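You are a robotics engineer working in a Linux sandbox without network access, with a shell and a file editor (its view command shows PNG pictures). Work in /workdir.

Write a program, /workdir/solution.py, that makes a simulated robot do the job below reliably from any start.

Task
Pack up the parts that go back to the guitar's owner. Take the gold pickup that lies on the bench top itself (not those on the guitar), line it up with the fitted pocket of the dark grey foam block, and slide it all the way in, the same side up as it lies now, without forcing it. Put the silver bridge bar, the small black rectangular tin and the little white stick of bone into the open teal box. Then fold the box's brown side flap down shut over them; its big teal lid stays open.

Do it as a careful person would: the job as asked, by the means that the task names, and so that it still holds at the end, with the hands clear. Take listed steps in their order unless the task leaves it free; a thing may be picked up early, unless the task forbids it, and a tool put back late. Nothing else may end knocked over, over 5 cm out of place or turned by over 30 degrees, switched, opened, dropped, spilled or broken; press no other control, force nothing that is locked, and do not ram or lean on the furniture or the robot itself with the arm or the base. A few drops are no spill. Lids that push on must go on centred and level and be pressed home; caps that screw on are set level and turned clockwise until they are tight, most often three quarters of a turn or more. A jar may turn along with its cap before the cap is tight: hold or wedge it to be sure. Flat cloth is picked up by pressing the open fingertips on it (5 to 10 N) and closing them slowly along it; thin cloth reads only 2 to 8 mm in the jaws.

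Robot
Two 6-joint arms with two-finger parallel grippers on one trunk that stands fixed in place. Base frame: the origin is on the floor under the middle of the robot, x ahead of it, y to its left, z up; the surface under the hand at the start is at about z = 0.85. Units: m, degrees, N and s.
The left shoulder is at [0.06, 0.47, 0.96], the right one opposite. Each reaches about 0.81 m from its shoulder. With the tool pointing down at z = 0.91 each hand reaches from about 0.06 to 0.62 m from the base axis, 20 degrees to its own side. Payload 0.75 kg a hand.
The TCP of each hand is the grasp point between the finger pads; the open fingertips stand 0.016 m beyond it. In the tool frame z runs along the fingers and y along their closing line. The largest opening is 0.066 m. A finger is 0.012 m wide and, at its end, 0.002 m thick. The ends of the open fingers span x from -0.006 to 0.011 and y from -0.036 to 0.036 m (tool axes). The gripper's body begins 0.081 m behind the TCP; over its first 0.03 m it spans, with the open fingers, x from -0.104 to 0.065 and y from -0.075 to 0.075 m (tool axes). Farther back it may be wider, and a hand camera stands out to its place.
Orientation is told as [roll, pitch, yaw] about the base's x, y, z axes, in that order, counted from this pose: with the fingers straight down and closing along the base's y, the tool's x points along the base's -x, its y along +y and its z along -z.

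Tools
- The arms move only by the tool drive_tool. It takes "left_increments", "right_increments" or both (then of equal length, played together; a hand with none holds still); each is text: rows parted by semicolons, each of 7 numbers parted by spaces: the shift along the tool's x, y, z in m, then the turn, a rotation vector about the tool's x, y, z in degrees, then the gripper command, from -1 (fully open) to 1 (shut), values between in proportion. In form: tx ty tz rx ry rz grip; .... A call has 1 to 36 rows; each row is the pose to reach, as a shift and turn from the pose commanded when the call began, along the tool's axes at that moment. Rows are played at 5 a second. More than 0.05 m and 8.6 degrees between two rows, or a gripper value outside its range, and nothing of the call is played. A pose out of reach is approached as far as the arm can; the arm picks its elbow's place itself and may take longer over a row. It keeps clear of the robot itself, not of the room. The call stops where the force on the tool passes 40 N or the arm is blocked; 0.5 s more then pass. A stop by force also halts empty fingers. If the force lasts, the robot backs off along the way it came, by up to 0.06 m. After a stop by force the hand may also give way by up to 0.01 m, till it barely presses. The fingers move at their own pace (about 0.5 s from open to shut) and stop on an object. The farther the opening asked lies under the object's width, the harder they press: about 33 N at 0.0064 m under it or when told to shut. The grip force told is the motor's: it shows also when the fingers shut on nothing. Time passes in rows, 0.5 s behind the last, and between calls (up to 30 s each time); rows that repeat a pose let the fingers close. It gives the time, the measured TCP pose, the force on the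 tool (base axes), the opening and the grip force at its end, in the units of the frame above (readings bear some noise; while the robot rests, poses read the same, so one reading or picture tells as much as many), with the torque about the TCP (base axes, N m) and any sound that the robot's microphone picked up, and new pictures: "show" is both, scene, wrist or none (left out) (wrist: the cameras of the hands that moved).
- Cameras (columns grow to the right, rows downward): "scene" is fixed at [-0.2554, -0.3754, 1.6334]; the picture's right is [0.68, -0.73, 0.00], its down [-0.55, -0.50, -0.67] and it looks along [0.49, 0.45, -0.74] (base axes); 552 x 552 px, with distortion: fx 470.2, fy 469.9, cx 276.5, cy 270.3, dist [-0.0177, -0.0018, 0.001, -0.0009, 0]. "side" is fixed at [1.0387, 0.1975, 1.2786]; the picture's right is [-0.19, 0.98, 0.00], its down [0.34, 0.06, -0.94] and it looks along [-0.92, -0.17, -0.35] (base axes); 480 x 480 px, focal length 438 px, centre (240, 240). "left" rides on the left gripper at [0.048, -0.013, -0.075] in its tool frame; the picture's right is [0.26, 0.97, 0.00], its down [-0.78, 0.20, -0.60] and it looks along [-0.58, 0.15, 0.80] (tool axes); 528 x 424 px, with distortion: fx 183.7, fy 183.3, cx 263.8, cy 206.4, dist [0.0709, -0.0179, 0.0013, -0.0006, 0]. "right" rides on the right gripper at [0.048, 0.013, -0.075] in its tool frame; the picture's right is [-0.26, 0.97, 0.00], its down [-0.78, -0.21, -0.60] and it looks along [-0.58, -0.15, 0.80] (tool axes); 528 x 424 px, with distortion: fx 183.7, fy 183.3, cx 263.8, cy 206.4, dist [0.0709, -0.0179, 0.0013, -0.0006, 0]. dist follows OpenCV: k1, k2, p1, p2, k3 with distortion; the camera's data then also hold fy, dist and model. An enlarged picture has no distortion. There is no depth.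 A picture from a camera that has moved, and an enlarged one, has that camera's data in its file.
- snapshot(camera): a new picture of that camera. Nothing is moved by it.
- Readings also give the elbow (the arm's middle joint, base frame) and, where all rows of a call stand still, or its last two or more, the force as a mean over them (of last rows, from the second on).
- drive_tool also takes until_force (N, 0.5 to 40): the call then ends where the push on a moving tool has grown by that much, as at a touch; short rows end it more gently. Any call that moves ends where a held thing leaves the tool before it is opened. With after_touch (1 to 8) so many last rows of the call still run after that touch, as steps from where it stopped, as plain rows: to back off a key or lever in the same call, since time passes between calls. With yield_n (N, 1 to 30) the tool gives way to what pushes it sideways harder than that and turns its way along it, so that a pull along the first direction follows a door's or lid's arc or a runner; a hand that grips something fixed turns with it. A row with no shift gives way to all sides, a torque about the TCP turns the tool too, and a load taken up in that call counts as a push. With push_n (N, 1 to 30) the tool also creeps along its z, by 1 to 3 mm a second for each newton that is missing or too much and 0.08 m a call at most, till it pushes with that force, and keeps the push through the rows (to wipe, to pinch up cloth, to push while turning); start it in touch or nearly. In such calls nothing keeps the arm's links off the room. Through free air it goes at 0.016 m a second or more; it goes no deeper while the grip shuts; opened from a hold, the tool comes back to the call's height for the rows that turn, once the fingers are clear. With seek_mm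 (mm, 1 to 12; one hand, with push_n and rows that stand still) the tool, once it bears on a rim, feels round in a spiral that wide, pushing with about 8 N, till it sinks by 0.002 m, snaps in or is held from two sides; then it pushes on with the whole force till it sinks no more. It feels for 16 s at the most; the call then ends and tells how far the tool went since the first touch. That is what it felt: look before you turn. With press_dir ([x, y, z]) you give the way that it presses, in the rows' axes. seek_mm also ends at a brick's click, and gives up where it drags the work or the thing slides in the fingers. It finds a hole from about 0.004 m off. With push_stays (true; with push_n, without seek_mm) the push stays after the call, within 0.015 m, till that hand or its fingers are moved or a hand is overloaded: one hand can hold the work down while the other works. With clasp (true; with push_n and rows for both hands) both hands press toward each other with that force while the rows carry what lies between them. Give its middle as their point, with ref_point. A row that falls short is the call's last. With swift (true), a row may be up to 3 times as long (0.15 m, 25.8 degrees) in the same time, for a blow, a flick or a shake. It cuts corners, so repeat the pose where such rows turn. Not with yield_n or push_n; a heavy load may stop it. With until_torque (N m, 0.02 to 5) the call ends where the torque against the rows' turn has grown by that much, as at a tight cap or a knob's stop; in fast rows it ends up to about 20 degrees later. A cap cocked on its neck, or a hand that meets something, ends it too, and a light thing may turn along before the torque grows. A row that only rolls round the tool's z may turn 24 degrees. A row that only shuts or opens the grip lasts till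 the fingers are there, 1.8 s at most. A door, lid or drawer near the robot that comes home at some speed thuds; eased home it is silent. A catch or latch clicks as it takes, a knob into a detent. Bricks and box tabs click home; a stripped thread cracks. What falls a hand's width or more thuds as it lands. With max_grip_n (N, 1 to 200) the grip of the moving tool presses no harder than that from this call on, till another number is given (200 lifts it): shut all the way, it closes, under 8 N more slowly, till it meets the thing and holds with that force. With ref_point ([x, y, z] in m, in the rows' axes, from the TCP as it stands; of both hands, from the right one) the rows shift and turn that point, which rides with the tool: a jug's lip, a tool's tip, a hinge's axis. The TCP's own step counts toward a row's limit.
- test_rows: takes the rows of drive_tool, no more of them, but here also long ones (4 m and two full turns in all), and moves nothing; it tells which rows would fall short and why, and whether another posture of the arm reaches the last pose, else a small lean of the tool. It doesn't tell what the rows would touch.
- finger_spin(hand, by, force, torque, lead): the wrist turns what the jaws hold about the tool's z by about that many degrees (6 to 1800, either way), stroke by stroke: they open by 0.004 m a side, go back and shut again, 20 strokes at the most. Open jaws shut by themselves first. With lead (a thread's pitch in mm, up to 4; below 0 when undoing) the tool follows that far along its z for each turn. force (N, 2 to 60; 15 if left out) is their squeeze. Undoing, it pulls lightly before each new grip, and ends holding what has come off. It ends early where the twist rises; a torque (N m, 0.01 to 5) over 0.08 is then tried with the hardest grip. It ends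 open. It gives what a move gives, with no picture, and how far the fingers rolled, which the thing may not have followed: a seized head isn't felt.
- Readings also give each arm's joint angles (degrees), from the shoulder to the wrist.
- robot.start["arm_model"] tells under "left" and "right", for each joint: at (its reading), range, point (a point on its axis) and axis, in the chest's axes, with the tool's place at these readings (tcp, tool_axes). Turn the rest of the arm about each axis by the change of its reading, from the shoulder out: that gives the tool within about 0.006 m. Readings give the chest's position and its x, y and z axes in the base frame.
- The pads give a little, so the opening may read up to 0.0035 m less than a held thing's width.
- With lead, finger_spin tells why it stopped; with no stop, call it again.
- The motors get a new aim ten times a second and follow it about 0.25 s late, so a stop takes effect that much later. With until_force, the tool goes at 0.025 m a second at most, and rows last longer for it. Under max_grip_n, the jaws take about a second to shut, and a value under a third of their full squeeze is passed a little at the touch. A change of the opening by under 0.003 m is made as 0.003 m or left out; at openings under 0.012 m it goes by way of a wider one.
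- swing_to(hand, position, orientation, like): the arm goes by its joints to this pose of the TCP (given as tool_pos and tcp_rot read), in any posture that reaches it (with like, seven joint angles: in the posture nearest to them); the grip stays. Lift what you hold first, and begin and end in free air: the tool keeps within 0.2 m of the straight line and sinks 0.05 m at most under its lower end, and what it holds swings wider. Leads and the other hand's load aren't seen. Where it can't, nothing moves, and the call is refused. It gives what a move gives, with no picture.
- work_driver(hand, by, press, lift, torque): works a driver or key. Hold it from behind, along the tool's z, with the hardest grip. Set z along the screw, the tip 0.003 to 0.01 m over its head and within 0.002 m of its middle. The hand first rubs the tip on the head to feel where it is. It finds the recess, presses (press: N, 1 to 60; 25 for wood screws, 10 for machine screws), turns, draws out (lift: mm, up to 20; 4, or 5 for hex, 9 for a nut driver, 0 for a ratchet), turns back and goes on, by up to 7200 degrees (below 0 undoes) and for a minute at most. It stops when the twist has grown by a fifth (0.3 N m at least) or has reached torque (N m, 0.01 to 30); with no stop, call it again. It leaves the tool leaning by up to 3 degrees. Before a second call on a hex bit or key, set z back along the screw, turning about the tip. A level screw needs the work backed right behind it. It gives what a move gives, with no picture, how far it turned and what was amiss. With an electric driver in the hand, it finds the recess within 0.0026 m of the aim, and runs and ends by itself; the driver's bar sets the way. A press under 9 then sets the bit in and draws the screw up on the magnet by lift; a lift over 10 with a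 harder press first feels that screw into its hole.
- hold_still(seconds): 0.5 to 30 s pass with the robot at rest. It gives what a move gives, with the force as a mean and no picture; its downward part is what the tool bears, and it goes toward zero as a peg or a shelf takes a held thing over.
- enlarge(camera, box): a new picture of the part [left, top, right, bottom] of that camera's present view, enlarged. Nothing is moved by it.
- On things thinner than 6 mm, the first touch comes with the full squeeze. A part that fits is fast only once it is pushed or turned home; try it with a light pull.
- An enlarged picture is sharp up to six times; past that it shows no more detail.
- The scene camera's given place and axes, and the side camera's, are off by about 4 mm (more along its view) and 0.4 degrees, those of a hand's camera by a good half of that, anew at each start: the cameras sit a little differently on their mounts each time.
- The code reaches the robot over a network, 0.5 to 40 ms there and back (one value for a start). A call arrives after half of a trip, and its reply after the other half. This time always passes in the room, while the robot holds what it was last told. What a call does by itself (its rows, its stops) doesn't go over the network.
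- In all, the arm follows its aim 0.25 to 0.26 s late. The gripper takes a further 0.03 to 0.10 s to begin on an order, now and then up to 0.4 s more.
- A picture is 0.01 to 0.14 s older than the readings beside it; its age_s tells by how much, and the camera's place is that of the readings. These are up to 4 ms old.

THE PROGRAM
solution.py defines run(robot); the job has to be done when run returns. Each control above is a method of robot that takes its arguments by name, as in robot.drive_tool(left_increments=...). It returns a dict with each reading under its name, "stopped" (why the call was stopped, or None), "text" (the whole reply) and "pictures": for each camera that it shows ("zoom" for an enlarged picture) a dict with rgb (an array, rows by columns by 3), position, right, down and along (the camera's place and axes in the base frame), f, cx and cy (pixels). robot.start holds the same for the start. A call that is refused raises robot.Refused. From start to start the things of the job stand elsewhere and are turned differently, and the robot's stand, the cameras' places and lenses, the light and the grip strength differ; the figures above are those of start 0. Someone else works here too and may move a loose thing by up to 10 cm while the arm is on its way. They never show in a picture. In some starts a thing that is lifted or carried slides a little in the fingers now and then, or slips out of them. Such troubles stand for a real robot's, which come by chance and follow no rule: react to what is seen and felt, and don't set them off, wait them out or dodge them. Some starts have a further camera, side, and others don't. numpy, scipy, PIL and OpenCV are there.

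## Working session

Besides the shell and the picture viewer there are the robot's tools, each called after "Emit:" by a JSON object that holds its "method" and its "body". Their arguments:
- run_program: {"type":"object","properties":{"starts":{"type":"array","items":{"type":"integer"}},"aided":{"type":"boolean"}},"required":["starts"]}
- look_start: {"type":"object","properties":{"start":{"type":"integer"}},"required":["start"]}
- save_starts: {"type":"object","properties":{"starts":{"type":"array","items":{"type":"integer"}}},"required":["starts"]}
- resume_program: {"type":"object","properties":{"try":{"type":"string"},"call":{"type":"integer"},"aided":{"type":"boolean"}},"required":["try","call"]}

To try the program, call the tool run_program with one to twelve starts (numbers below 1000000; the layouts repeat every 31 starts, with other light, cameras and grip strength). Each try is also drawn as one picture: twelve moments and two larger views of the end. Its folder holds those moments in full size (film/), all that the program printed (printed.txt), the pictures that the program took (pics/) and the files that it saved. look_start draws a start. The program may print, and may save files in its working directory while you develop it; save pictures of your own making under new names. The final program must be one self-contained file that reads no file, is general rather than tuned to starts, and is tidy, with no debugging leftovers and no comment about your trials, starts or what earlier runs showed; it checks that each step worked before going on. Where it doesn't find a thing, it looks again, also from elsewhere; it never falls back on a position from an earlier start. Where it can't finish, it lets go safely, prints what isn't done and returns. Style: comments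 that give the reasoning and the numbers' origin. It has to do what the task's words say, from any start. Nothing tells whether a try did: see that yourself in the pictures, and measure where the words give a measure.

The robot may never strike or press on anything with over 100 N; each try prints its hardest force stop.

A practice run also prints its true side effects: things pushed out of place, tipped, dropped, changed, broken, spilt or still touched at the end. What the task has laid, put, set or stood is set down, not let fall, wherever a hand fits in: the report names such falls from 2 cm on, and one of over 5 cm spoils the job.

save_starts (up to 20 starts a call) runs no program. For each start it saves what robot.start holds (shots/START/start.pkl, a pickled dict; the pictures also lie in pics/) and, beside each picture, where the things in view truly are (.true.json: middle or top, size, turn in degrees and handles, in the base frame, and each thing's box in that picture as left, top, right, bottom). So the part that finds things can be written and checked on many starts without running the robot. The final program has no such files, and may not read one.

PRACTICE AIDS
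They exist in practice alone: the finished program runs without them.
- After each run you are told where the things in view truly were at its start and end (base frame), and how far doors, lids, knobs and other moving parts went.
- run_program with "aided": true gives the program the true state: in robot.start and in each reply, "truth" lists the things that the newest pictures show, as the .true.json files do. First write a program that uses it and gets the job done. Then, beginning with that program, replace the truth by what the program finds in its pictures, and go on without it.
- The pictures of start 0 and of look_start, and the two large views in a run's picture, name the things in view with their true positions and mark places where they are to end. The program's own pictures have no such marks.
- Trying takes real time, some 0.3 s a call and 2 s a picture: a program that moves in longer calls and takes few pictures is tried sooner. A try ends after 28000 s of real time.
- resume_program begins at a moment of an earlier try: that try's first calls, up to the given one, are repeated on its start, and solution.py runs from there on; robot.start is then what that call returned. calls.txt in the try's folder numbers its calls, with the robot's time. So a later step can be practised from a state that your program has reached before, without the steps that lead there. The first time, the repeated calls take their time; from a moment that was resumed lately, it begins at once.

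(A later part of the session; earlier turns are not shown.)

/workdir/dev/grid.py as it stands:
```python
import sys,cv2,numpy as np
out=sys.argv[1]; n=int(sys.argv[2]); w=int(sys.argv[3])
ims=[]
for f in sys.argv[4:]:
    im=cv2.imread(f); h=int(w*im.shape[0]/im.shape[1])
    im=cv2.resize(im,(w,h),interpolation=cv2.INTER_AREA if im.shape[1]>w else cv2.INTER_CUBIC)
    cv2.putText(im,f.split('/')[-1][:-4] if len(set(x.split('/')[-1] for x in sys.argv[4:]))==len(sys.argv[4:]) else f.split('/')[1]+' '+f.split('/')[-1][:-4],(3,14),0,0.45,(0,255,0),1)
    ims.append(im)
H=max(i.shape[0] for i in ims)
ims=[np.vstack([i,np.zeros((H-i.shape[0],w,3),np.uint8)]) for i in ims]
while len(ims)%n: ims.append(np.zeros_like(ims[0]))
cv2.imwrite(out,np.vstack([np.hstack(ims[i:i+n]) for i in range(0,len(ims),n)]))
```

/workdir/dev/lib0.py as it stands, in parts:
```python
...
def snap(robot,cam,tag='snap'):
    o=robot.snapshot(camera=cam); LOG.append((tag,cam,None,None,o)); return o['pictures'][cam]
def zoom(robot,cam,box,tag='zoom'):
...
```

Emit:
{"method": "run_program", "body": {"starts": [8], "aided": true}}

```text
start 8: the program ran to its end; ended at 70 s after 66 calls; force stops 0; side effects: none; picture: runs/004_start8/film.png
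truly, at the start (base frame, m): new neck pickup middle [0.287, 0.367, 0.865], turned 84.0 degrees; foam tray pocket top [0.326, 0.236, 0.854], turned -9.0 degrees; nickel guitar bridge middle [0.423, -0.272, 0.857], turned -86.0 degrees; pick tin middle [0.498, -0.36, 0.854], turned -86.0 degrees; bone nut blank middle [0.467, -0.193, 0.854], turned 35.0 degrees; box flap middle [0.412, 0.061, 0.932], turned to 126.0 degrees (shut 0.0, open 170.0); box lid middle [0.459, -0.063, 0.974], turned to 118.2 degrees (shut 0.0, open 175.0); pickup box middle [0.371, -0.01, 0.878], turned -121.0 degrees; foam tray middle [0.326, 0.24, 0.862], turned -9.0 degrees; gold control knob middle [0.552, -0.065, 0.857], turned -90.0 degrees; gold control knob middle [0.548, 0.172, 0.857], turned -90.0 degrees; gold control knob middle [0.57, 0.21, 0.857], turned -90.0 degrees; guitar pick middle [0.546, -0.25, 0.851], turned -80.0 degrees; pick tin lid middle [0.497, -0.36, 0.86], turned to -0.0 degrees (shut 0.0, open 120.0); guitar pick middle [0.546, -0.321, 0.851], turned 40.0 degrees; gold control knob middle [0.585, 0.28, 0.857], turned -90.0 degrees
truly, at the end (base frame, m): new neck pickup middle [0.287, 0.367, 0.865], turned 84.0 degrees; foam tray pocket top [0.326, 0.236, 0.854], turned -9.0 degrees; nickel guitar bridge middle [0.423, -0.272, 0.857], turned -86.0 degrees; pick tin middle [0.498, -0.36, 0.854], turned -86.0 degrees; bone nut blank middle [0.467, -0.193, 0.854], turned 35.0 degrees; box flap middle [0.412, 0.061, 0.932], turned to 126.0 degrees (shut 0.0, open 170.0); foam tray middle [0.326, 0.24, 0.862], turned -9.0 degrees; box lid middle [0.459, -0.063, 0.974], turned to 118.2 degrees (shut 0.0, open 175.0); pickup box middle [0.371, -0.01, 0.878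], turned -121.0 degrees; felt oil dauber middle [0.56, 0.43, 0.877], turned -55.0 degrees; gold control knob middle [0.548, 0.172, 0.857], turned -90.0 degrees; gold control knob middle [0.585, 0.28, 0.857], turned -90.0 degrees; gold control knob middle [0.57, 0.21, 0.857], turned -90.0 degrees; gold control knob middle [0.552, -0.065, 0.857], turned -90.0 degrees; felt polishing block middle [0.575, 0.515, 0.864], turned -114.0 degrees; guitar pick middle [0.546, -0.25, 0.851], turned -80.0 degrees
truly, parts that move: box flap turns from 0 (shut) to 170 (open) degrees: 126 at the start, 126 to 126 on the way, 126 at the end; box lid turns from 0 (shut) to 175 (open) degrees: 118.2 at the start, 118.2 to 118.2 on the way, 118.2 at the end; pick tin lid turns from 0 (shut) to 120 (open) degrees: -0 at the start, -0 to -0 on the way, -0 at the end; neck tone pot shaft turns from 0 (shut) to 300 (open) degrees: 95 at the start, 95 to 95 on the way, 95 at the end
.1  0.2 -0.1] deg [ 0.1  0.4 -0. ] F [ 1.3 -0.4  0.8] w 0.066 0.1 q [46.9, 4.1, 0.0, 105.9, 0.3, 70.4, 106.8] None
step2          t=61.0 cmd [0.306  0.2054 0.952 ] [ 0.  0. 60.] err mm [ 0.5 -0.3  0.7] deg [ 0.   0.2 -0. ] F [ 5. -4.  2.] w 0.066 0.0 q [46.9, 4.1, 0.0, 105.9, 0.3, 70.2, 106.8] None
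step2          t=61.8 cmd [0.306  0.2054 0.951 ] [ 0.  0. 60.] err mm [ 0.9 -0.7  1.6] deg [-0.1  0.2 -0. ] F [ 6.5 -4.8  3. ] w 0.066 0.0 q [46.9, 4.1, 0.0, 105.9, 0.3, 70.0, 106.8] None
step2          t=62.5 cmd [0.306  0.2054 0.95  ] [ 0.  0. 60.] err mm [ 0.9 -0.5  1.5] deg [-0.1  0.2 -0. ] F [ 6.  -5.9  4.7] w 0.066 0.1 q [46.9, 4.1, 0.0, 106.2, 0.3, 69.8, 106.8] None
hold           t=66.0 cmd [0.306  0.2054 0.95  ] [ 0.  0. 60.] err mm [ 0.5 -0.3  1.1] deg [-0.1  0.2 -0. ] F [ 1.9 -2.4  2. ] w 0.066 0.1 q [47.0, 4.1, 0.0, 106.2, 0.3, 69.7, 106.8] None
time: 66.0
left_tool_pos: [0.3065, 0.2051, 0.9511]
left_tcp_rot: [0.1, 0.2, 60.0]
left_contact_force: [1.9, -2.4, 2.0]
left_mean force: [3.46, -2.6, 2.77]
left_ft_torque: [0.1, 0.17, 0.0]
left_width: 0.066
left_grasp_force: 0.1
left_joint angles: [47.0, 4.1, 0.0, 106.2, 0.3, 69.7, 106.8]
left_elbow: [0.115, 0.411, 1.255]
right_tool_pos: [0.2714, -0.1021, 1.0672]
right_tcp_rot: [-0.8, 0.2, 0.1]
right_contact_force: [-0.2, -0.3, -0.2]
right_mean force: [-0.1, -0.71, -0.08]
right_ft_torque: [0.01, 0.04, 0.04]
right_width: 0.066
right_grasp_force: 0.2
right_joint angles: [60.2, 13.6, 0.0, 70.7, -0.2, 96.4, 60.0]
right_elbow: [0.124, -0.3582, 1.238]
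chest position: [-0.0001, -0.0, 0.96]
chest axes: [[1.0, 0.0, 0.0], [0.0, 1.0, 0.0], [0.0, 0.0, 1.0]]
{'position': array([0.2926, 0.1581, 1.0265]), 'right': array([-0.965 ,  0.2623,  0.0041]), 'down': array([0.2132, 0.7752, 0.5946]), 'along': array([ 0.1529,  0.5747, -0.804 ]), 'f': 336.9, 'cx': 286.6, 'cy': 327.0, 'age_s': 0.037, 'rgb': (425, 528, 3)}
{'position': array([0.2926, 0.1581, 1.0265]), 'right': array([-0.965 ,  0.2623,  0.0041]), 'down': array([0.2132, 0.7752, 0.5946]), 'along': array([ 0.1529,  0.5747, -0.804 ]), 'f': 192.0, 'cx': 262.7, 'cy': 207.7, 'age_s': 0.024, 'rgb': (425, 528, 3)}
go             t=68.0 cmd [0.306  0.3054 1.    ] [ 0.  0. 60.] err mm [ 1.5 -2.6 -2.9] deg [-0.1  0.3 -0.1] F [11.2 -8.8  1.9] w 0.0 25.2 q [33.9, -9.8, 0.0, 113.1, 0.3, 76.9, 93.6] None
go             t=69.5 cmd [0.306  0.3054 1.    ] [ 0.  0. 60.] err mm [ 0.9 -2.1 -3.3] deg [-0.1  0.4 -0.2] F [10.9 -8.6  2.5] w 0.033 0.0 q [33.8, -9.9, 0.0, 113.3, 0.3, 76.9, 93.5] None
```

```bash
cd /workdir; grep -E '^(view|step|go)' runs/004_start8/printed.txt | cut -c1-210 | sed 's/w 0.06[0-9]* [0-9.-]* //; s/None//' | head -48; python3 dev/grid.py tmp/a.png 4 480 runs/004_start8/pics/0{0[1-9],[1-9]?}_*.png
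```

```text
go             t=2.4 cmd [0.326 0.34  1.07 ] [0. 0. 0.] err mm [ 2.  -1.3 -3.7] deg [-0.2  0.8 -0.2] F [13.2 -6.8  6.2] q [25.7, -11.0, 0.0, 101.0, 0.6, 90.7, 25.5] 
view           t=3.9 cmd [0.286 0.24  1.   ] [0. 0. 0.] err mm [1.1 1.5 6.9] deg [-1.1 -0.6 -0. ] F [ 0.7 -0.6  7.6] q [44.9, -6.8, 0.0, 108.0, 0.4, 77.6, 44.7] 
view           t=6.1 cmd [0.306  0.2746 1.    ] [  0.   0. -60.] err mm [ 0.8 -2.4 -0.3] deg [-0.4  0.2 -0. ] F [ 7.2 -7.7  2.3] q [38.4, -6.8, 0.0, 109.4, 0.4, 77.4, -21.7] 
view           t=8.2 cmd [0.346  0.2746 1.    ] [   0.    0. -120.] err mm [-2.9  0.8  1.3] deg [-0.4  0.   0.1] F [-12.    7.1  -5.8] q [34.3, -2.1, 0.0, 103.7, 0.4, 78.1, -85.8] 
view           t=10.4 cmd [0.306  0.2746 1.    ] [  0.   0. -60.] err mm [ 2.1 -1.2 -3.9] deg [ 0.   0.7 -0.2] F [12.4 -8.4  1.2] q [38.1, -6.2, 0.0, 109.5, 0.4, 77.3, -22.3] 
view           t=12.5 cmd [0.286 0.24  1.   ] [0. 0. 0.] err mm [-1.   2.  -0.1] deg [-0.3  0.2 -0.1] F [-6.4  8.5 -6. ] q [45.2, -6.1, 0.0, 108.6, 0.3, 77.4, 44.9] 
view           t=14.7 cmd [0.306  0.2054 1.    ] [ 0.  0. 60.] err mm [-0.4  2.7  2.8] deg [-0.6 -0.  -0.2] F [-8.7 11.  -5.3] q [46.6, 0.6, 0.0, 100.3, 0.5, 78.6, 106.2] 
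view           t=16.8 cmd [0.286 0.24  0.95 ] [0. 0. 0.] err mm [-0.4 -2.1 -3.5] deg [0.5 0.8 0.3] F [ 10.7 -11.9   0.4] q [45.7, -1.8, 0.0, 114.4, 0.3, 68.4, 45.8] 
view           t=18.9 cmd [0.306  0.2746 0.95  ] [  0.   0. -60.] err mm [-0.4 -2.3 -3.7] deg [0.1 0.8 0.2] F [ 12.  -10.2  -0.1] q [38.6, -3.4, 0.0, 116.4, 0.4, 67.8, -21.5] 
view           t=21.1 cmd [0.346  0.2746 0.95  ] [   0.    0. -120.] err mm [-4.  -0.5  1.5] deg [-0.5 -0.1  0.2] F [-11.6   6.9  -3.1] q [34.6, 0.5, 0.0, 110.6, 0.3, 68.5, -85.4] 
view           t=23.2 cmd [0.306  0.2746 0.95  ] [  0.   0. -60.] err mm [ 1.8  0.2 -3.9] deg [-0.   0.8 -0.4] F [12.3 -8.6  0.2] q [37.9, -3.4, 0.0, 116.4, 0.5, 67.7, -22.7] 
view           t=25.4 cmd [0.286 0.24  0.95 ] [0. 0. 0.] err mm [-1.3  3.2 -0.8] deg [-0.2  0.4 -0.1] F [-4.5  4.8 -3.4] q [45.0, -3.3, 0.0, 115.6, 0.5, 67.8, 44.7] 
view           t=27.5 cmd [0.306  0.2054 0.95  ] [ 0.  0. 60.] err mm [-1.5  2.5  3. ] deg [-0.5 -0.1 -0.5] F [-9.1 11.5 -3.4] q [46.8, 3.0, 0.0, 107.2, 0.3, 69.4, 106.2] 
step0          t=28.2 cmd [0.307  0.2054 0.95  ] [ 0.  0. 60.] err mm [-1.1  1.2  2.8] deg [-0.4 -0.   0. ] F [-9.4 11.6 -3.1] q [46.8, 3.4, 0.0, 106.7, 0.3, 69.6, 106.7] 
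step0          t=29.0 cmd [0.308  0.2054 0.95  ] [ 0.  0. 60.] err mm [-1.9  0.9  2.7] deg [-0.4 -0.   0. ] F [-9.6 10.4 -3.8] q [46.8, 3.5, 0.0, 106.6, 0.3, 69.6, 106.7] 
step0          t=29.7 cmd [0.309  0.2054 0.95  ] [ 0.  0. 60.] err mm [-2.8  0.9  2.5] deg [-0.4 -0.   0. ] F [-10.1  10.4  -3.5] q [46.8, 3.6, 0.0, 106.6, 0.3, 69.6, 106.7] 
step0          t=30.4 cmd [0.31   0.2054 0.95  ] [ 0.  0. 60.] err mm [-3.2  0.   2.5] deg [-0.4 -0.   0. ] F [-10.5   9.   -3.5] q [46.8, 3.8, 0.0, 106.4, 0.3, 69.6, 106.7] 
step0          t=31.2 cmd [0.311  0.2054 0.95  ] [ 0.  0. 60.] err mm [-2.2  0.2  2.2] deg [-0.4 -0.   0. ] F [-11.1   9.8  -4.3] q [46.6, 4.0, 0.0, 106.1, 0.3, 69.6, 106.4] 
step0          t=31.9 cmd [0.312  0.2054 0.95  ] [ 0.  0. 60.] err mm [-2.4  0.7  3. ] deg [-0.4 -0.   0. ] F [-11.    9.2  -3.1] q [46.4, 4.0, 0.0, 106.0, 0.3, 69.7, 106.3] 
step0          t=32.6 cmd [0.313  0.2054 0.95  ] [ 0.  0. 60.] err mm [-2.3  0.   2.9] deg [-0.4 -0.   0. ] F [-10.9   9.6  -3.8] q [46.4, 4.2, 0.0, 105.7, 0.3, 69.7, 106.2] 
step0          t=33.3 cmd [0.314  0.2054 0.95  ] [ 0.  0. 60.] err mm [-2.2  0.3  3. ] deg [-0.4 -0.1  0. ] F [-10.6   9.6  -4.1] q [46.2, 4.3, 0.0, 105.6, 0.3, 69.7, 106.1] 
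step0          t=34.1 cmd [0.313  0.2054 0.95  ] [ 0.  0. 60.] err mm [-0.9  0.1  3.1] deg [-0.4 -0.1  0. ] F [-8.2  7.6 -3. ] q [46.2, 4.3, 0.0, 105.5, 0.3, 69.8, 106.1] 
step0          t=34.8 cmd [0.312  0.2054 0.95  ] [ 0.  0. 60.] err mm [0.1 0.  3.2] deg [-0.4 -0.1  0. ] F [-4.4  5.7 -1. ] q [46.2, 4.3, 0.0, 105.5, 0.3, 69.8, 106.1] 
step0          t=35.5 cmd [0.311  0.2054 0.95  ] [ 0.  0. 60.] err mm [ 1.1 -0.1  3.2] deg [-0.4 -0.1  0. ] F [-1.1  1.3 -0.4] q [46.3, 4.3, 0.0, 105.5, 0.3, 69.8, 106.1] 
step0          t=36.2 cmd [0.31   0.2054 0.95  ] [ 0.  0. 60.] err mm [ 1.5 -0.6  3. ] deg [-0.4 -0.1  0. ] F [ 3.  -0.7  2.4] q [46.4, 4.4, 0.0, 105.5, 0.3, 69.8, 106.3] 
step0          t=37.0 cmd [0.309  0.2054 0.95  ] [ 0.  0. 60.] err mm [ 2.4 -0.6  2.9] deg [-0.4 -0.   0. ] F [ 3.4 -1.2  1.6] q [46.4, 4.4, 0.0, 105.5, 0.3, 69.8, 106.3] 
step0          t=37.7 cmd [0.308  0.2054 0.95  ] [ 0.  0. 60.] err mm [ 1.9 -1.   2.2] deg [-0.3  0.1  0.1] F [ 6.1 -4.9  3.4] q [46.6, 4.4, 0.0, 105.6, 0.3, 69.8, 106.5] 
step0          t=38.5 cmd [0.307  0.2054 0.95  ] [ 0.  0. 60.] err mm [ 1.5 -0.8  1.1] deg [-0.1  0.2  0.1] F [ 6.9 -5.3  4.9] q [46.7, 4.4, 0.0, 105.9, 0.3, 69.7, 106.7] 
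step0          t=39.2 cmd [0.306  0.2054 0.95  ] [ 0.  0. 60.] err mm [ 1.9 -1.   0.8] deg [-0.1  0.2  0.1] F [ 6.5 -5.1  2.4] q [46.9, 4.4, 0.0, 105.9, 0.3, 69.7, 106.8] 
step1          t=39.9 cmd [0.306  0.2064 0.95  ] [ 0.  0. 60.] err mm [ 0.7 -1.2 -0.5] deg [0.1 0.4 0.1] F [ 6.5 -7.8  2.6] q [46.9, 4.3, 0.0, 106.2, 0.3, 69.7, 106.8] 
step1          t=40.6 cmd [0.306  0.2074 0.95  ] [ 0.  0. 60.] err mm [ 0.2 -1.7 -1.3] deg [0.2 0.5 0.1] F [ 7.6 -8.4  2.6] q [46.9, 4.3, 0.0, 106.4, 0.3, 69.7, 106.8] 
step1          t=41.4 cmd [0.306  0.2084 0.95  ] [ 0.  0. 60.] err mm [-0.3 -2.2 -1.8] deg [0.2 0.6 0.1] F [  7.5 -10.    3.5] q [46.9, 4.3, 0.0, 106.5, 0.3, 69.7, 106.8] 
step1          t=42.1 cmd [0.306  0.2094 0.95  ] [ 0.  0. 60.] err mm [-0.1 -2.  -2.8] deg [0.4 0.6 0. ] F [  9.  -10.2   3.4] q [46.7, 4.3, 0.0, 106.7, 0.3, 69.6, 106.6] 
step1          t=42.8 cmd [0.306  0.2104 0.95  ] [ 0.  0. 60.] err mm [-0.2 -1.8 -3.6] deg [0.4 0.7 0. ] F [  9.5 -11.3   1.8] q [46.6, 4.3, 0.0, 106.9, 0.3, 69.5, 106.5] 
step1          t=43.5 cmd [0.306  0.2114 0.95  ] [ 0.  0. 60.] err mm [-0.2 -2.7 -3.6] deg [0.4 0.7 0. ] F [ 8.6 -9.8  1. ] q [46.6, 4.3, 0.0, 107.0, 0.3, 69.5, 106.4] 
step1          t=44.3 cmd [0.306  0.2124 0.95  ] [ 0.  0. 60.] err mm [-0.1 -2.4 -4.6] deg [0.5 0.9 0. ] F [  9.8 -11.5   0.9] q [46.5, 4.3, 0.0, 107.2, 0.3, 69.5, 106.3] 
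step1          t=45.0 cmd [0.306  0.2134 0.95  ] [ 0.  0. 60.] err mm [-0.4 -1.9 -5.4] deg [0.6 0.9 0. ] F [ 10.1 -13.4  -0.2] q [46.3, 4.2, 0.0, 107.4, 0.3, 69.5, 106.2] 
step1          t=45.7 cmd [0.306  0.2124 0.95  ] [ 0.  0. 60.] err mm [-0.4 -0.8 -5.4] deg [0.6 0.9 0. ] F [ 5.9 -8.2 -2.7] q [46.3, 4.2, 0.0, 107.4, 0.3, 69.5, 106.1] 
step1          t=46.5 cmd [0.306  0.2114 0.95  ] [ 0.  0. 60.] err mm [-0.4  0.3 -5.4] deg [0.6 0.9 0. ] F [ 7.1 -6.9 -3. ] q [46.3, 4.2, 0.0, 107.4, 0.3, 69.5, 106.1] 
step1          t=47.2 cmd [0.306  0.2104 0.95  ] [ 0.  0. 60.] err mm [-0.4  1.2 -5.3] deg [0.6 0.9 0. ] F [ 3.6 -2.3 -4.6] q [46.3, 4.2, 0.0, 107.4, 0.3, 69.5, 106.1] 
step1          t=47.9 cmd [0.306  0.2094 0.95  ] [ 0.  0. 60.] err mm [-0.6  1.8 -5.1] deg [0.6 0.9 0. ] F [-0.6  2.  -5.8] q [46.4, 4.2, 0.0, 107.4, 0.3, 69.5, 106.3] 
step1          t=48.6 cmd [0.306  0.2084 0.95  ] [ 0.  0. 60.] err mm [-0.7  2.5 -4.6] deg [0.6 0.8 0. ] F [-0.4  2.7 -5.4] q [46.4, 4.2, 0.0, 107.3, 0.3, 69.5, 106.3] 
step1          t=49.4 cmd [0.306  0.2074 0.95  ] [ 0.  0. 60.] err mm [-1.4  2.  -4.3] deg [0.4 0.8 0.1] F [-3.5  4.6 -5.3] q [46.6, 4.2, 0.0, 107.2, 0.3, 69.5, 106.6] 
step1          t=50.1 cmd [0.306  0.2064 0.95  ] [ 0.  0. 60.] err mm [-1.   2.2 -3.5] deg [0.3 0.6 0.1] F [-3.8  5.5 -5.9] q [46.7, 4.2, 0.0, 107.0, 0.3, 69.5, 106.6] 
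step1          t=50.8 cmd [0.306  0.2054 0.95  ] [ 0.  0. 60.] err mm [-1.1  2.7 -3.3] deg [0.3 0.6 0.1] F [-3.   5.2 -5.5] q [46.8, 4.2, 0.0, 107.0, 0.3, 69.5, 106.7] 
step2          t=51.6 cmd [0.306  0.2054 0.951 ] [ 0.  0. 60.] err mm [-1.2  2.  -3.3] deg [0.3 0.6 0.1] F [-4.1  5.8 -6.1] q [46.9, 4.2, 0.0, 106.8, 0.3, 69.6, 106.8] 
step2          t=52.3 cmd [0.306  0.2054 0.952 ] [ 0.  0. 60.] err mm [-1.   2.  -3.5] deg [0.3 0.6 0.1] F [-4.2  5.  -6.7] q [46.9, 4.1, 0.0, 106.7, 0.3, 69.8, 106.8] 
step2          t=53.0 cmd [0.306  0.2054 0.953 ] [ 0.  0. 60.] err mm [-1.1  1.9 -4. ] deg [0.3 0.6 0.1] F [-4.5  5.3 -7.4] q [46.9, 4.1, 0.0, 106.6, 0.3, 69.9, 106.8] 
```

View /workdir/tmp/a.png

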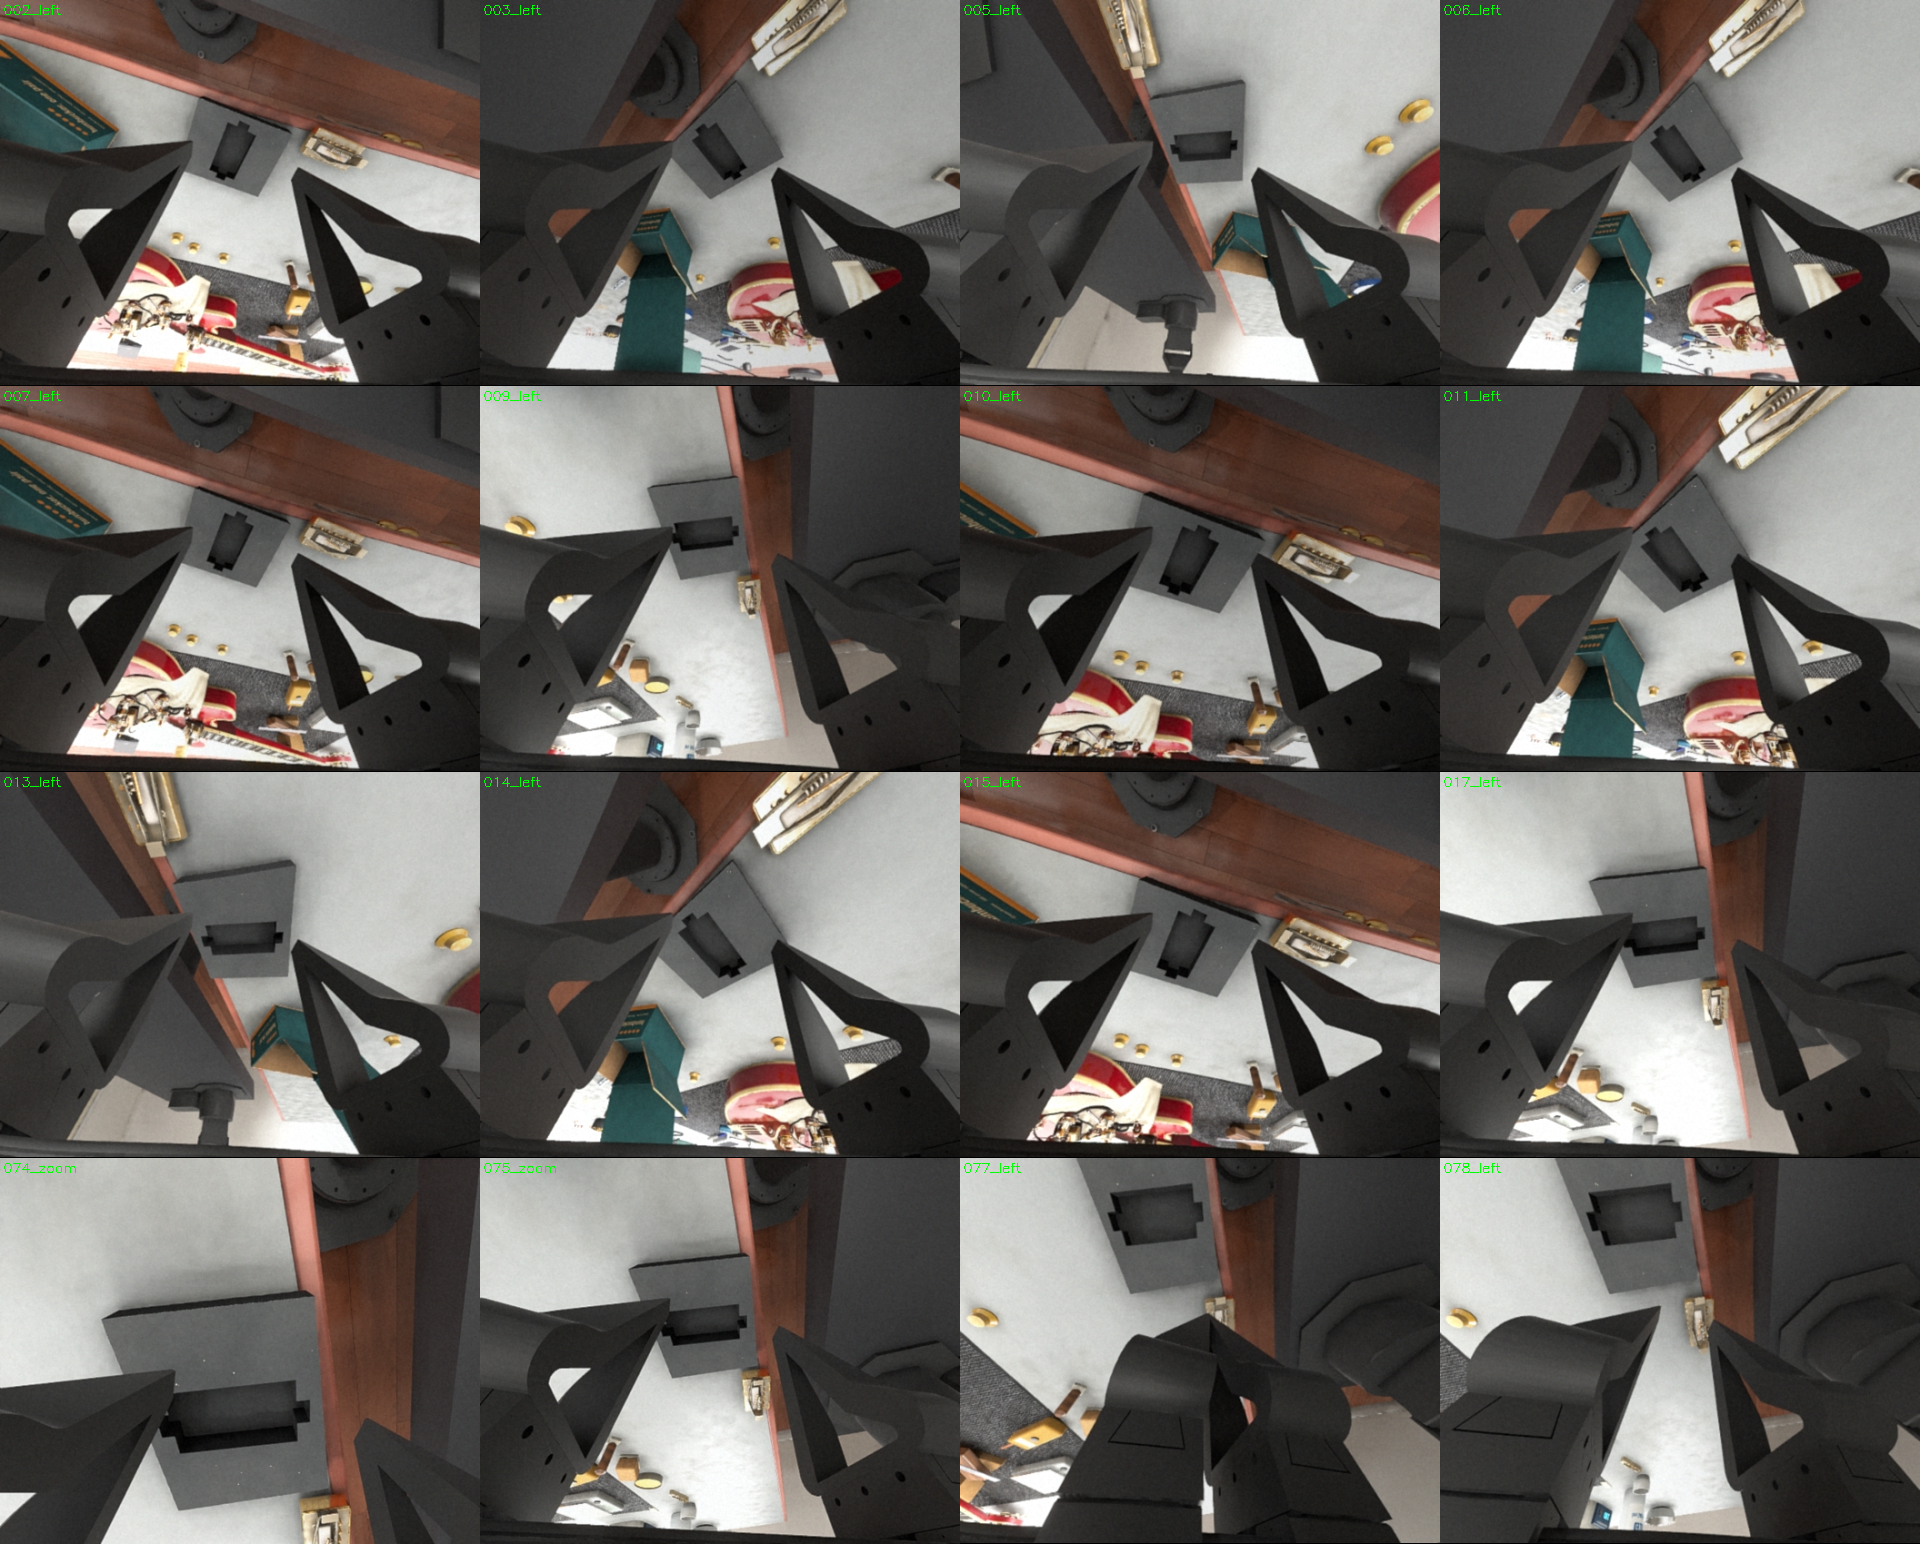

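```bash
cd /workdir; cat > dev/geo.py <<'E'
import numpy as np, cv2, json, pickle, glob
from scipy.spatial.transform import Rotation as Rot
from scipy.ndimage import map_coordinates
from scipy.optimize import least_squares
class Cam:
    def __init__(s,p):
        s.rgb=p['rgb']; s.pos=np.array(p['position'],float)
        s.R=Rot.from_matrix(np.array([p['right'],p['down'],p['along']],float).T).as_matrix()
        s.f=np.array([p['f'],p.get('fy',p['f'])]); s.c=np.array([p['cx'],p['cy']]); s.k=np.array(p.get('dist',[0]*5),float)
    def proj(s,P):
        q=(np.asarray(P)-s.pos)@s.R; x=q[...,0]/q[...,2]; y=q[...,1]/q[...,2]; r=x*x+y*y; k=s.k
        g=1+k[0]*r+k[1]*r*r
        return np.stack([x*g+2*k[2]*x*y+k[3]*(r+2*x*x),y*g+k[2]*(r+2*y*y)+2*k[3]*x*y],-1)*s.f+s.c
    def ray(s,uv):
        uv=np.asarray(uv,float); K=np.array([[s.f[0],0,s.c[0]],[0,s.f[1],s.c[1]],[0,0,1]])
        n=cv2.undistortPoints(uv.reshape(-1,1,2),K,s.k).reshape(uv.shape)
        return np.concatenate([n,np.ones(n.shape[:-1]+(1,))],-1)@s.R.T
    def onz(s,uv,z):
        d=s.ray(uv); return s.pos+d*((z-s.pos[2])/d[...,2])[...,None]
def load(f):
    p=json.load(open(f[:-4]+'.json')); p['rgb']=cv2.imread(f)[:,:,::-1].copy(); return Cam(p)
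def rz(a): return Rot.from_euler('z',a,degrees=True).as_matrix()
E
cat > dev/t1.py <<'E'
from geo import *
D=[]
for s in range(30):
    T={}
    for f in glob.glob(f'shots/{s}/pics/*.true.json'):
        for t in json.load(open(f))['things']: T[t['name']+('T' if 'top' in t else '')]=t
    a=T['foam tray']; b=T['foam tray pocketT']
    bx=T['pickup box']; Rb=rz(bx['yaw']); c=np.array(bx['centre'])
    D.append(np.r_[rz(a['yaw']).T@(np.array(b['top'])-a['centre']), Rb.T@(np.array(T['box flap']['pivot'])-c),Rb.T@(np.array(T['box flap']['centre'])-c),Rb.T@(np.array(T['box flap']['handles'][0])-c),Rb.T@np.array(T['box flap']['axis'])/1000,Rb.T@(np.array(T['box lid']['pivot'])-c),Rb.T@(np.array(T['box lid']['centre'])-c),Rb.T@(np.array(T['box lid']['handles'][0])-c)])
print(np.round(np.mean(D,0).reshape(-1,3)*1000,2))
# ortho view of foam top and pickup
for n,f,c,yaw,z,h in [('f1','006',[0.351,0.117],-127,0.875,0.08),('f2','012',[0.351,0.117],-127,0.875,0.08),('p1','001',[0.313,0.28],-53,0.868,0.06)]:
    cam=load(f'runs/003_start2/pics/{f}_zoom.png')
    g=np.arange(-h,h,0.0002); X,Y=np.meshgrid(g,-g); P=np.stack([X,Y,0*X],-1)@rz(yaw).T+[c[0],c[1],z]
    uv=cam.proj(P).astype(np.float32); cv2.imwrite(f'tmp/{n}.png',cv2.remap(cam.rgb,uv[...,0],uv[...,1],cv2.INTER_CUBIC)[:,:,::-1])
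E
python3 dev/t1.py; python3 dev/grid.py tmp/a.png 2 800 tmp/f1.png tmp/f2.png
```

```text
[[ 1.0200e+00 -3.6700e+00 -8.0000e+00]
 [-6.4710e+01 -6.7000e+01  2.9000e+01]
 [-8.2680e+01 -6.2000e-01  5.4000e+01]
 [-9.8970e+01 -2.2800e+00  7.6000e+01]
 [ 0.0000e+00 -1.0000e+00  0.0000e+00]
 [ 2.0000e-02  6.6900e+01  3.0000e+01]
 [-3.0000e-02  1.0247e+02  9.6000e+01]
 [ 0.0000e+00  1.2540e+02  1.5300e+02]]
```

View /workdir/tmp/a.png

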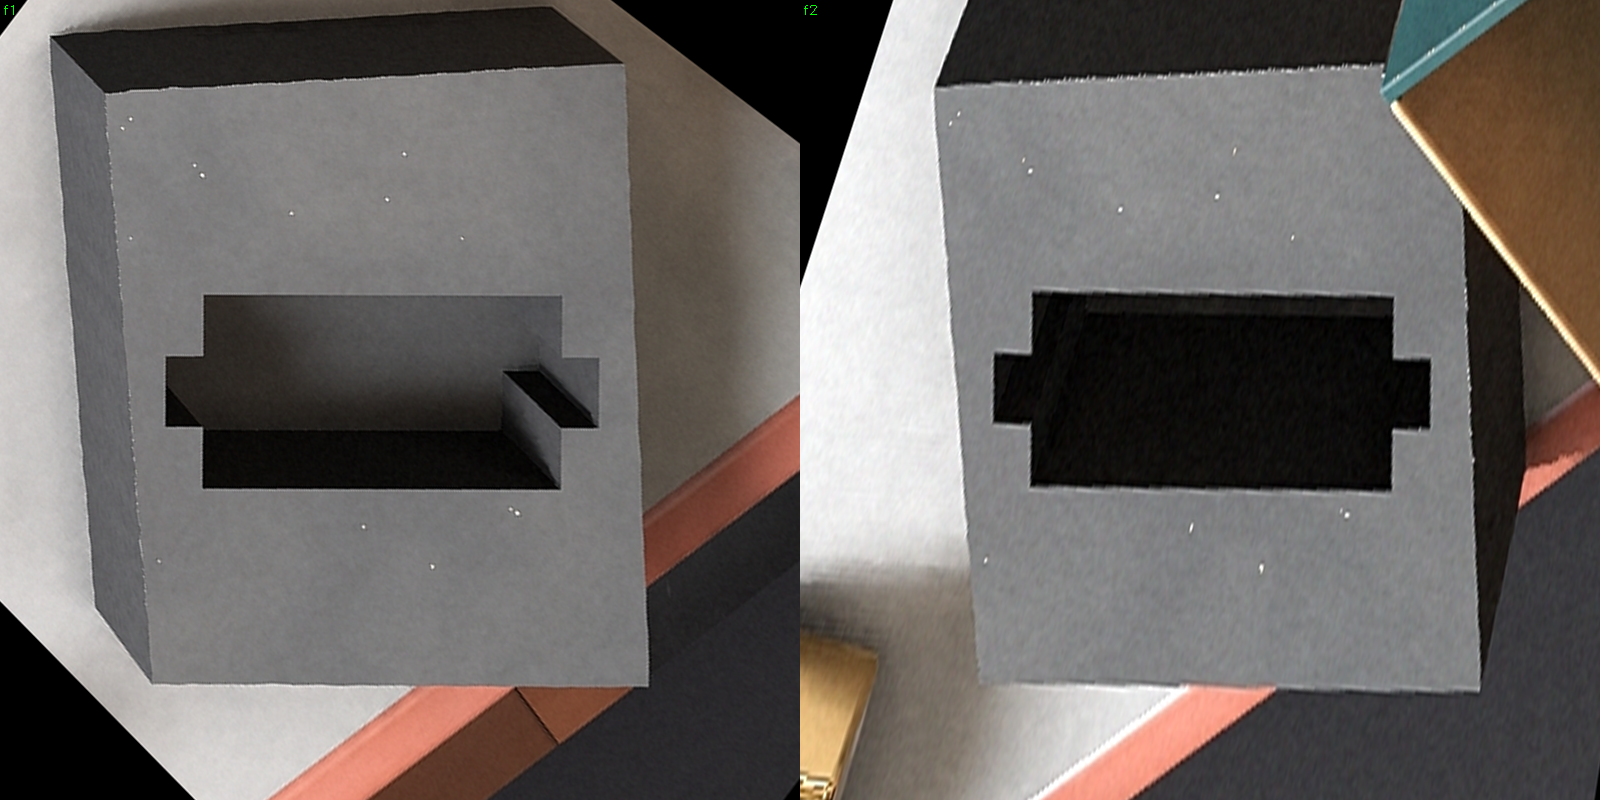

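```bash
cd /workdir; cat >> dev/geo.py <<'E'
class Model:
    def __init__(s,edges,quads,step=0.003):
        P=[];T=[];I=[]
        for i,(a,b) in enumerate(edges):
            a=np.array(a,float);b=np.array(b,float); L=np.linalg.norm(b-a); n=max(2,int(round(L/step)))
            for t in (np.arange(n)+.5)/n: P.append(a+(b-a)*t);T.append((b-a)/L);I.append(i)
        s.P=np.array(P);s.T=np.array(T);s.I=np.array(I); s.edges=edges
        tri=[]
        for q in quads:
            for k in range(1,len(q)-1): tri.append([q[0],q[k],q[k+1]])
        s.tri=np.array(tri,float)
    def visible(s,eye):
        a=s.tri[:,0]; e1=s.tri[:,1]-a; e2=s.tri[:,2]-a
        d=eye-s.P; d/=np.linalg.norm(d,axis=1)[:,None]
        h=np.cross(d[:,None],e2); det=(h*e1).sum(-1); det[np.abs(det)<1e-14]=1e-14
        o=s.P[:,None]-a; u=(o*h).sum(-1)/det; q=np.cross(o,e1); v=(q*d[:,None]).sum(-1)/det; t=(q*e2).sum(-1)/det
        return ~((u>=0)&(v>=0)&(u+v<=1)&(t>0.0008)).any(1)
def ring(xy,z): return [(x,y,z) for x,y in xy]
def loop(pts): return [(pts[i],pts[(i+1)%len(pts)]) for i in range(len(pts))]
def foam_model(out=None,a=.0358,b=.0194,n=.0434,m=.007,H=.025):
    out=np.array([(-55.5,59.6),(48.5,65.6),(53.3,-58.8),(-45.9,-58.2)])/1000 if out is None else out
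    pk=[(-a,b),(a,b),(a,m),(n,m),(n,-m),(a,-m),(a,-b),(-a,-b),(-a,-m),(-n,-m),(-n,m),(-a,m)]
    top=ring(out,H); bot=ring(out,0); pt=ring(pk,H); pf=ring(pk,.004)
    E=loop(top)+loop(pt)+loop(bot)+list(zip(top,bot))
    Q=[[top[i],top[(i+1)%4],bot[(i+1)%4],bot[i]] for i in range(4)]+[top]
    return Model(E,Q)
def edge_fit(cam,model,R,t,ranges,mask=None,prior=None,dbg=None):
    img=np.log(cam.rgb.astype(np.float32).mean(2)+12); img=cv2.GaussianBlur(img,(0,0),0.8); H,W=img.shape
    for rg in ranges:
        vis=model.visible(R.T@(cam.pos-t)); P=model.P[vis]; T=model.T[vis]
        X=P@R.T+t; uv=cam.proj(X); d=cam.proj(X+T@R.T*1e-4)-uv; d/=np.linalg.norm(d,axis=1)[:,None]; n=np.stack([-d[:,1],d[:,0]],1)
        ok=(uv[:,0]>2)&(uv[:,0]<W-3)&(uv[:,1]>2)&(uv[:,1]<H-3)
        if mask is not None: ok&=~mask[np.clip(uv[:,1].astype(int),0,H-1),np.clip(uv[:,0].astype(int),0,W-1)]
        P,uv,n,d=P[ok],uv[ok],n[ok],d[ok]
        s=np.arange(-rg-1,rg+1.01,0.5); pr=0
        for w in(-1.5,0,1.5):
            pts=uv[:,None]+n[:,None]*s[None,:,None]+d[:,None]*w
            pr=pr+map_coordinates(img,[pts[...,1],pts[...,0]],order=1,mode='nearest')/3
        g=np.abs(pr[:,2:]-pr[:,:-2]); ss=s[1:-1]
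        gw=np.minimum(g,1)*np.exp(-0.5*(ss/(rg*0.7))**2)
        k=np.clip(gw.argmax(1),1,len(ss)-2); i=np.arange(len(k))
        for _ in range(2): k=np.clip(k+(g[i,k+1]>g[i,k]).astype(int)-(g[i,k-1]>g[i,k]),1,len(ss)-2)
        a,b,c=g[i,k-1],g[i,k],g[i,k+1]; off=ss[k]+0.5*np.clip(0.5*(a-c)/(a-2*b+c-1e-9),-.5,.5)
        w=np.clip((b-0.02)/0.06,0,1); tgt=uv+n*off[:,None]
        def res(x):
            R2=Rot.from_rotvec(x[:3]).as_matrix()@R
            r=((cam.proj(P@R2.T+t+x[3:])-tgt)*n).sum(1)*w
            return r
        x=least_squares(res,np.zeros(6),loss='cauchy',f_scale=max(0.4,rg/5),x_scale=[.01]*3+[.001]*3).x
        r=res(x); R=Rot.from_rotvec(x[:3]).as_matrix()@R; t=t+x[3:]
    good=(np.abs(r)<0.7)&(w>0.5)
    if dbg is not None:
        im=cv2.resize(cam.rgb[:,:,::-1],None,fx=2,fy=2,interpolation=cv2.INTER_CUBIC)
        for p,gd in zip(cam.proj(P@R.T+t),good): cv2.circle(im,(int((p[0]*2+.5)*16),int((p[1]*2+.5)*16)),16,(0,255,0) if gd else (0,0,255),-1,cv2.LINE_AA,4)
        cv2.imwrite(dbg,im)
    return R,t,good.mean(),np.sqrt(np.mean(r[good]**2))
def coarse(cam,model,R,t,span=0.03,step=0.002):
    img=np.log(cam.rgb.astype(np.float32).mean(2)+12); img=cv2.GaussianBlur(img,(0,0),1.5)
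    gx=cv2.Sobel(img,-1,1,0)/8; gy=cv2.Sobel(img,-1,0,1)/8; m=np.hypot(gx,gy)+0.03; gx/=m; gy/=m; H,W=img.shape
    vis=model.visible(R.T@(cam.pos-t)); P=model.P[vis]; T=model.T[vis]
    X=P@R.T+t; uv=cam.proj(X); d=cam.proj(X+T@R.T*1e-4)-uv; d/=np.linalg.norm(d,axis=1)[:,None]
    g=np.arange(-span,span+1e-9,step); D=np.stack(np.meshgrid(g,g,[-.008,0,.008]),-1).reshape(-1,3)
    uv=np.round(cam.proj(X[None]+D[:,None])).astype(int); u=np.clip(uv[...,0],0,W-1); v=np.clip(uv[...,1],0,H-1)
    sc=np.abs(-gx[v,u]*d[:,1]+gy[v,u]*d[:,0]).mean(1)
    return t+D[sc.argmax()]
E
cat > dev/t2.py <<'E'
from geo import *
import sys
M=foam_model()
log=pickle.load(open(sys.argv[1]+'/log.pkl','rb'))
k=0
for tag,side,p,Rc,o in log:
    if 'truth' in o:
        for t in o['truth']:
            if t['name']=='foam tray pocket': c=np.r_[t['top'][:2],.85]; yaw=t['yaw']
    for n,pic in o.get('pictures',{}).items():
        cam=Cam(pic); R=rz(yaw); t=coarse(cam,M,R,c)
        R2,t2,g,rms=edge_fit(cam,M,R,t,[6,5,4,3,2,2],dbg=f'tmp/fit{k:02d}.png'); k+=1
        # true = E*read
        E=R@R2.T; 
        if 'left_tool_pos' in o:
            tp=np.array(o['left_tool_pos']); true=E@(tp-t2)+c
            print(k-1,tag,o['left_tcp_rot'],o['left_joint angles'],'rot err',np.round(Rot.from_matrix(E).as_rotvec(degrees=True),1),'tcp err',np.round((true-tp)*1000,1),round(g,2),round(rms,2))
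        else: print(k-1,tag,'rot err',np.round(Rot.from_matrix(E).as_rotvec(degrees=True),1),round(g,2),round(rms,2))
E
python3 dev/t2.py runs/004_start8;  python3 dev/grid.py tmp/a.png 2 800 tmp/fit0[17].png tmp/fit1[24].png
```

```text
0 view [-1.1, -0.6, 0.0] [44.9, -6.8, 0.0, 108.0, 0.4, 77.6, 44.7] rot err [-1.4  4.3  0.3] tcp err [-0.9 -1.3  5.1] 0.91 0.3
1 view [-0.4, -0.2, -60.0] [38.4, -6.8, 0.0, 109.4, 0.4, 77.4, -21.7] rot err [-2.5  1.7  0.4] tcp err [-8.3  1.9  0.8] 0.76 0.33
2 view [0.2, -0.4, -119.9] [34.3, -2.1, 0.0, 103.7, 0.4, 78.1, -85.8] rot err [-1.6  3.   0.4] tcp err [-3.   3.3  3.5] 0.87 0.24
3 view [-0.6, 0.4, -60.2] [38.1, -6.2, 0.0, 109.5, 0.4, 77.3, -22.3] rot err [-1.3  1.5  0.7] tcp err [-9.  -1.8  1. ] 0.72 0.3
4 view [-0.3, 0.2, -0.1] [45.2, -6.1, 0.0, 108.6, 0.3, 77.4, 44.9] rot err [-1.4  4.4  0.2] tcp err [-0.9 -1.4  4.8] 0.89 0.3
5 view [-0.3, 0.5, 59.8] [46.6, 0.6, 0.0, 100.3, 0.5, 78.6, 106.2] rot err [-1.2  2.8  0.1] tcp err [-0.6 -1.2  2.5] 0.81 0.27
6 view [0.5, 0.8, 0.3] [45.7, -1.8, 0.0, 114.4, 0.3, 68.4, 45.8] rot err [-1.4  4.2  0.9] tcp err [-1.4 -1.3  5.1] 0.84 0.3
7 view [-0.6, 0.5, -59.8] [38.6, -3.4, 0.0, 116.4, 0.4, 67.8, -21.5] rot err [-2.1  2.9  1. ] tcp err [-4.7  1.4  2.5] 0.72 0.3
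8 view [0.3, -0.4, -119.8] [34.6, 0.5, 0.0, 110.6, 0.3, 68.5, -85.4] rot err [-1.7  3.4  0.9] tcp err [-1.5  3.9  3.4] 0.88 0.28
9 view [-0.7, 0.4, -60.4] [37.9, -3.4, 0.0, 116.4, 0.5, 67.7, -22.7] rot err [-2.4  3.4  1. ] tcp err [-4.2  1.7  3.1] 0.71 0.31
10 view [-0.2, 0.4, -0.1] [45.0, -3.3, 0.0, 115.6, 0.5, 67.8, 44.7] rot err [-1.5  4.1  0.8] tcp err [-1.6 -1.3  4.6] 0.85 0.32
11 view [-0.3, 0.4, 59.5] [46.8, 3.0, 0.0, 107.2, 0.3, 69.4, 106.2] rot err [-2.2  2.9  0.7] tcp err [0.7 0.8 4.2] 0.73 0.26
12 zoom rot err [-2.   3.   0.8] 0.71 0.22
13 zoom rot err [-2.3  2.9  0.8] 0.7 0.21
14 go [0.2, 0.2, 59.9] [33.9, -9.8, 0.0, 113.1, 0.3, 76.9, 93.6] rot err [-2.5  4.   0.3] tcp err [ 3.2 -3.6  3.7] 0.88 0.26
15 go [0.3, 0.3, 59.8] [33.8, -9.9, 0.0, 113.3, 0.3, 76.9, 93.5] rot err [-2.5  4.1  0.3] tcp err [ 3.6 -3.3  3.9] 0.89 0.28
```

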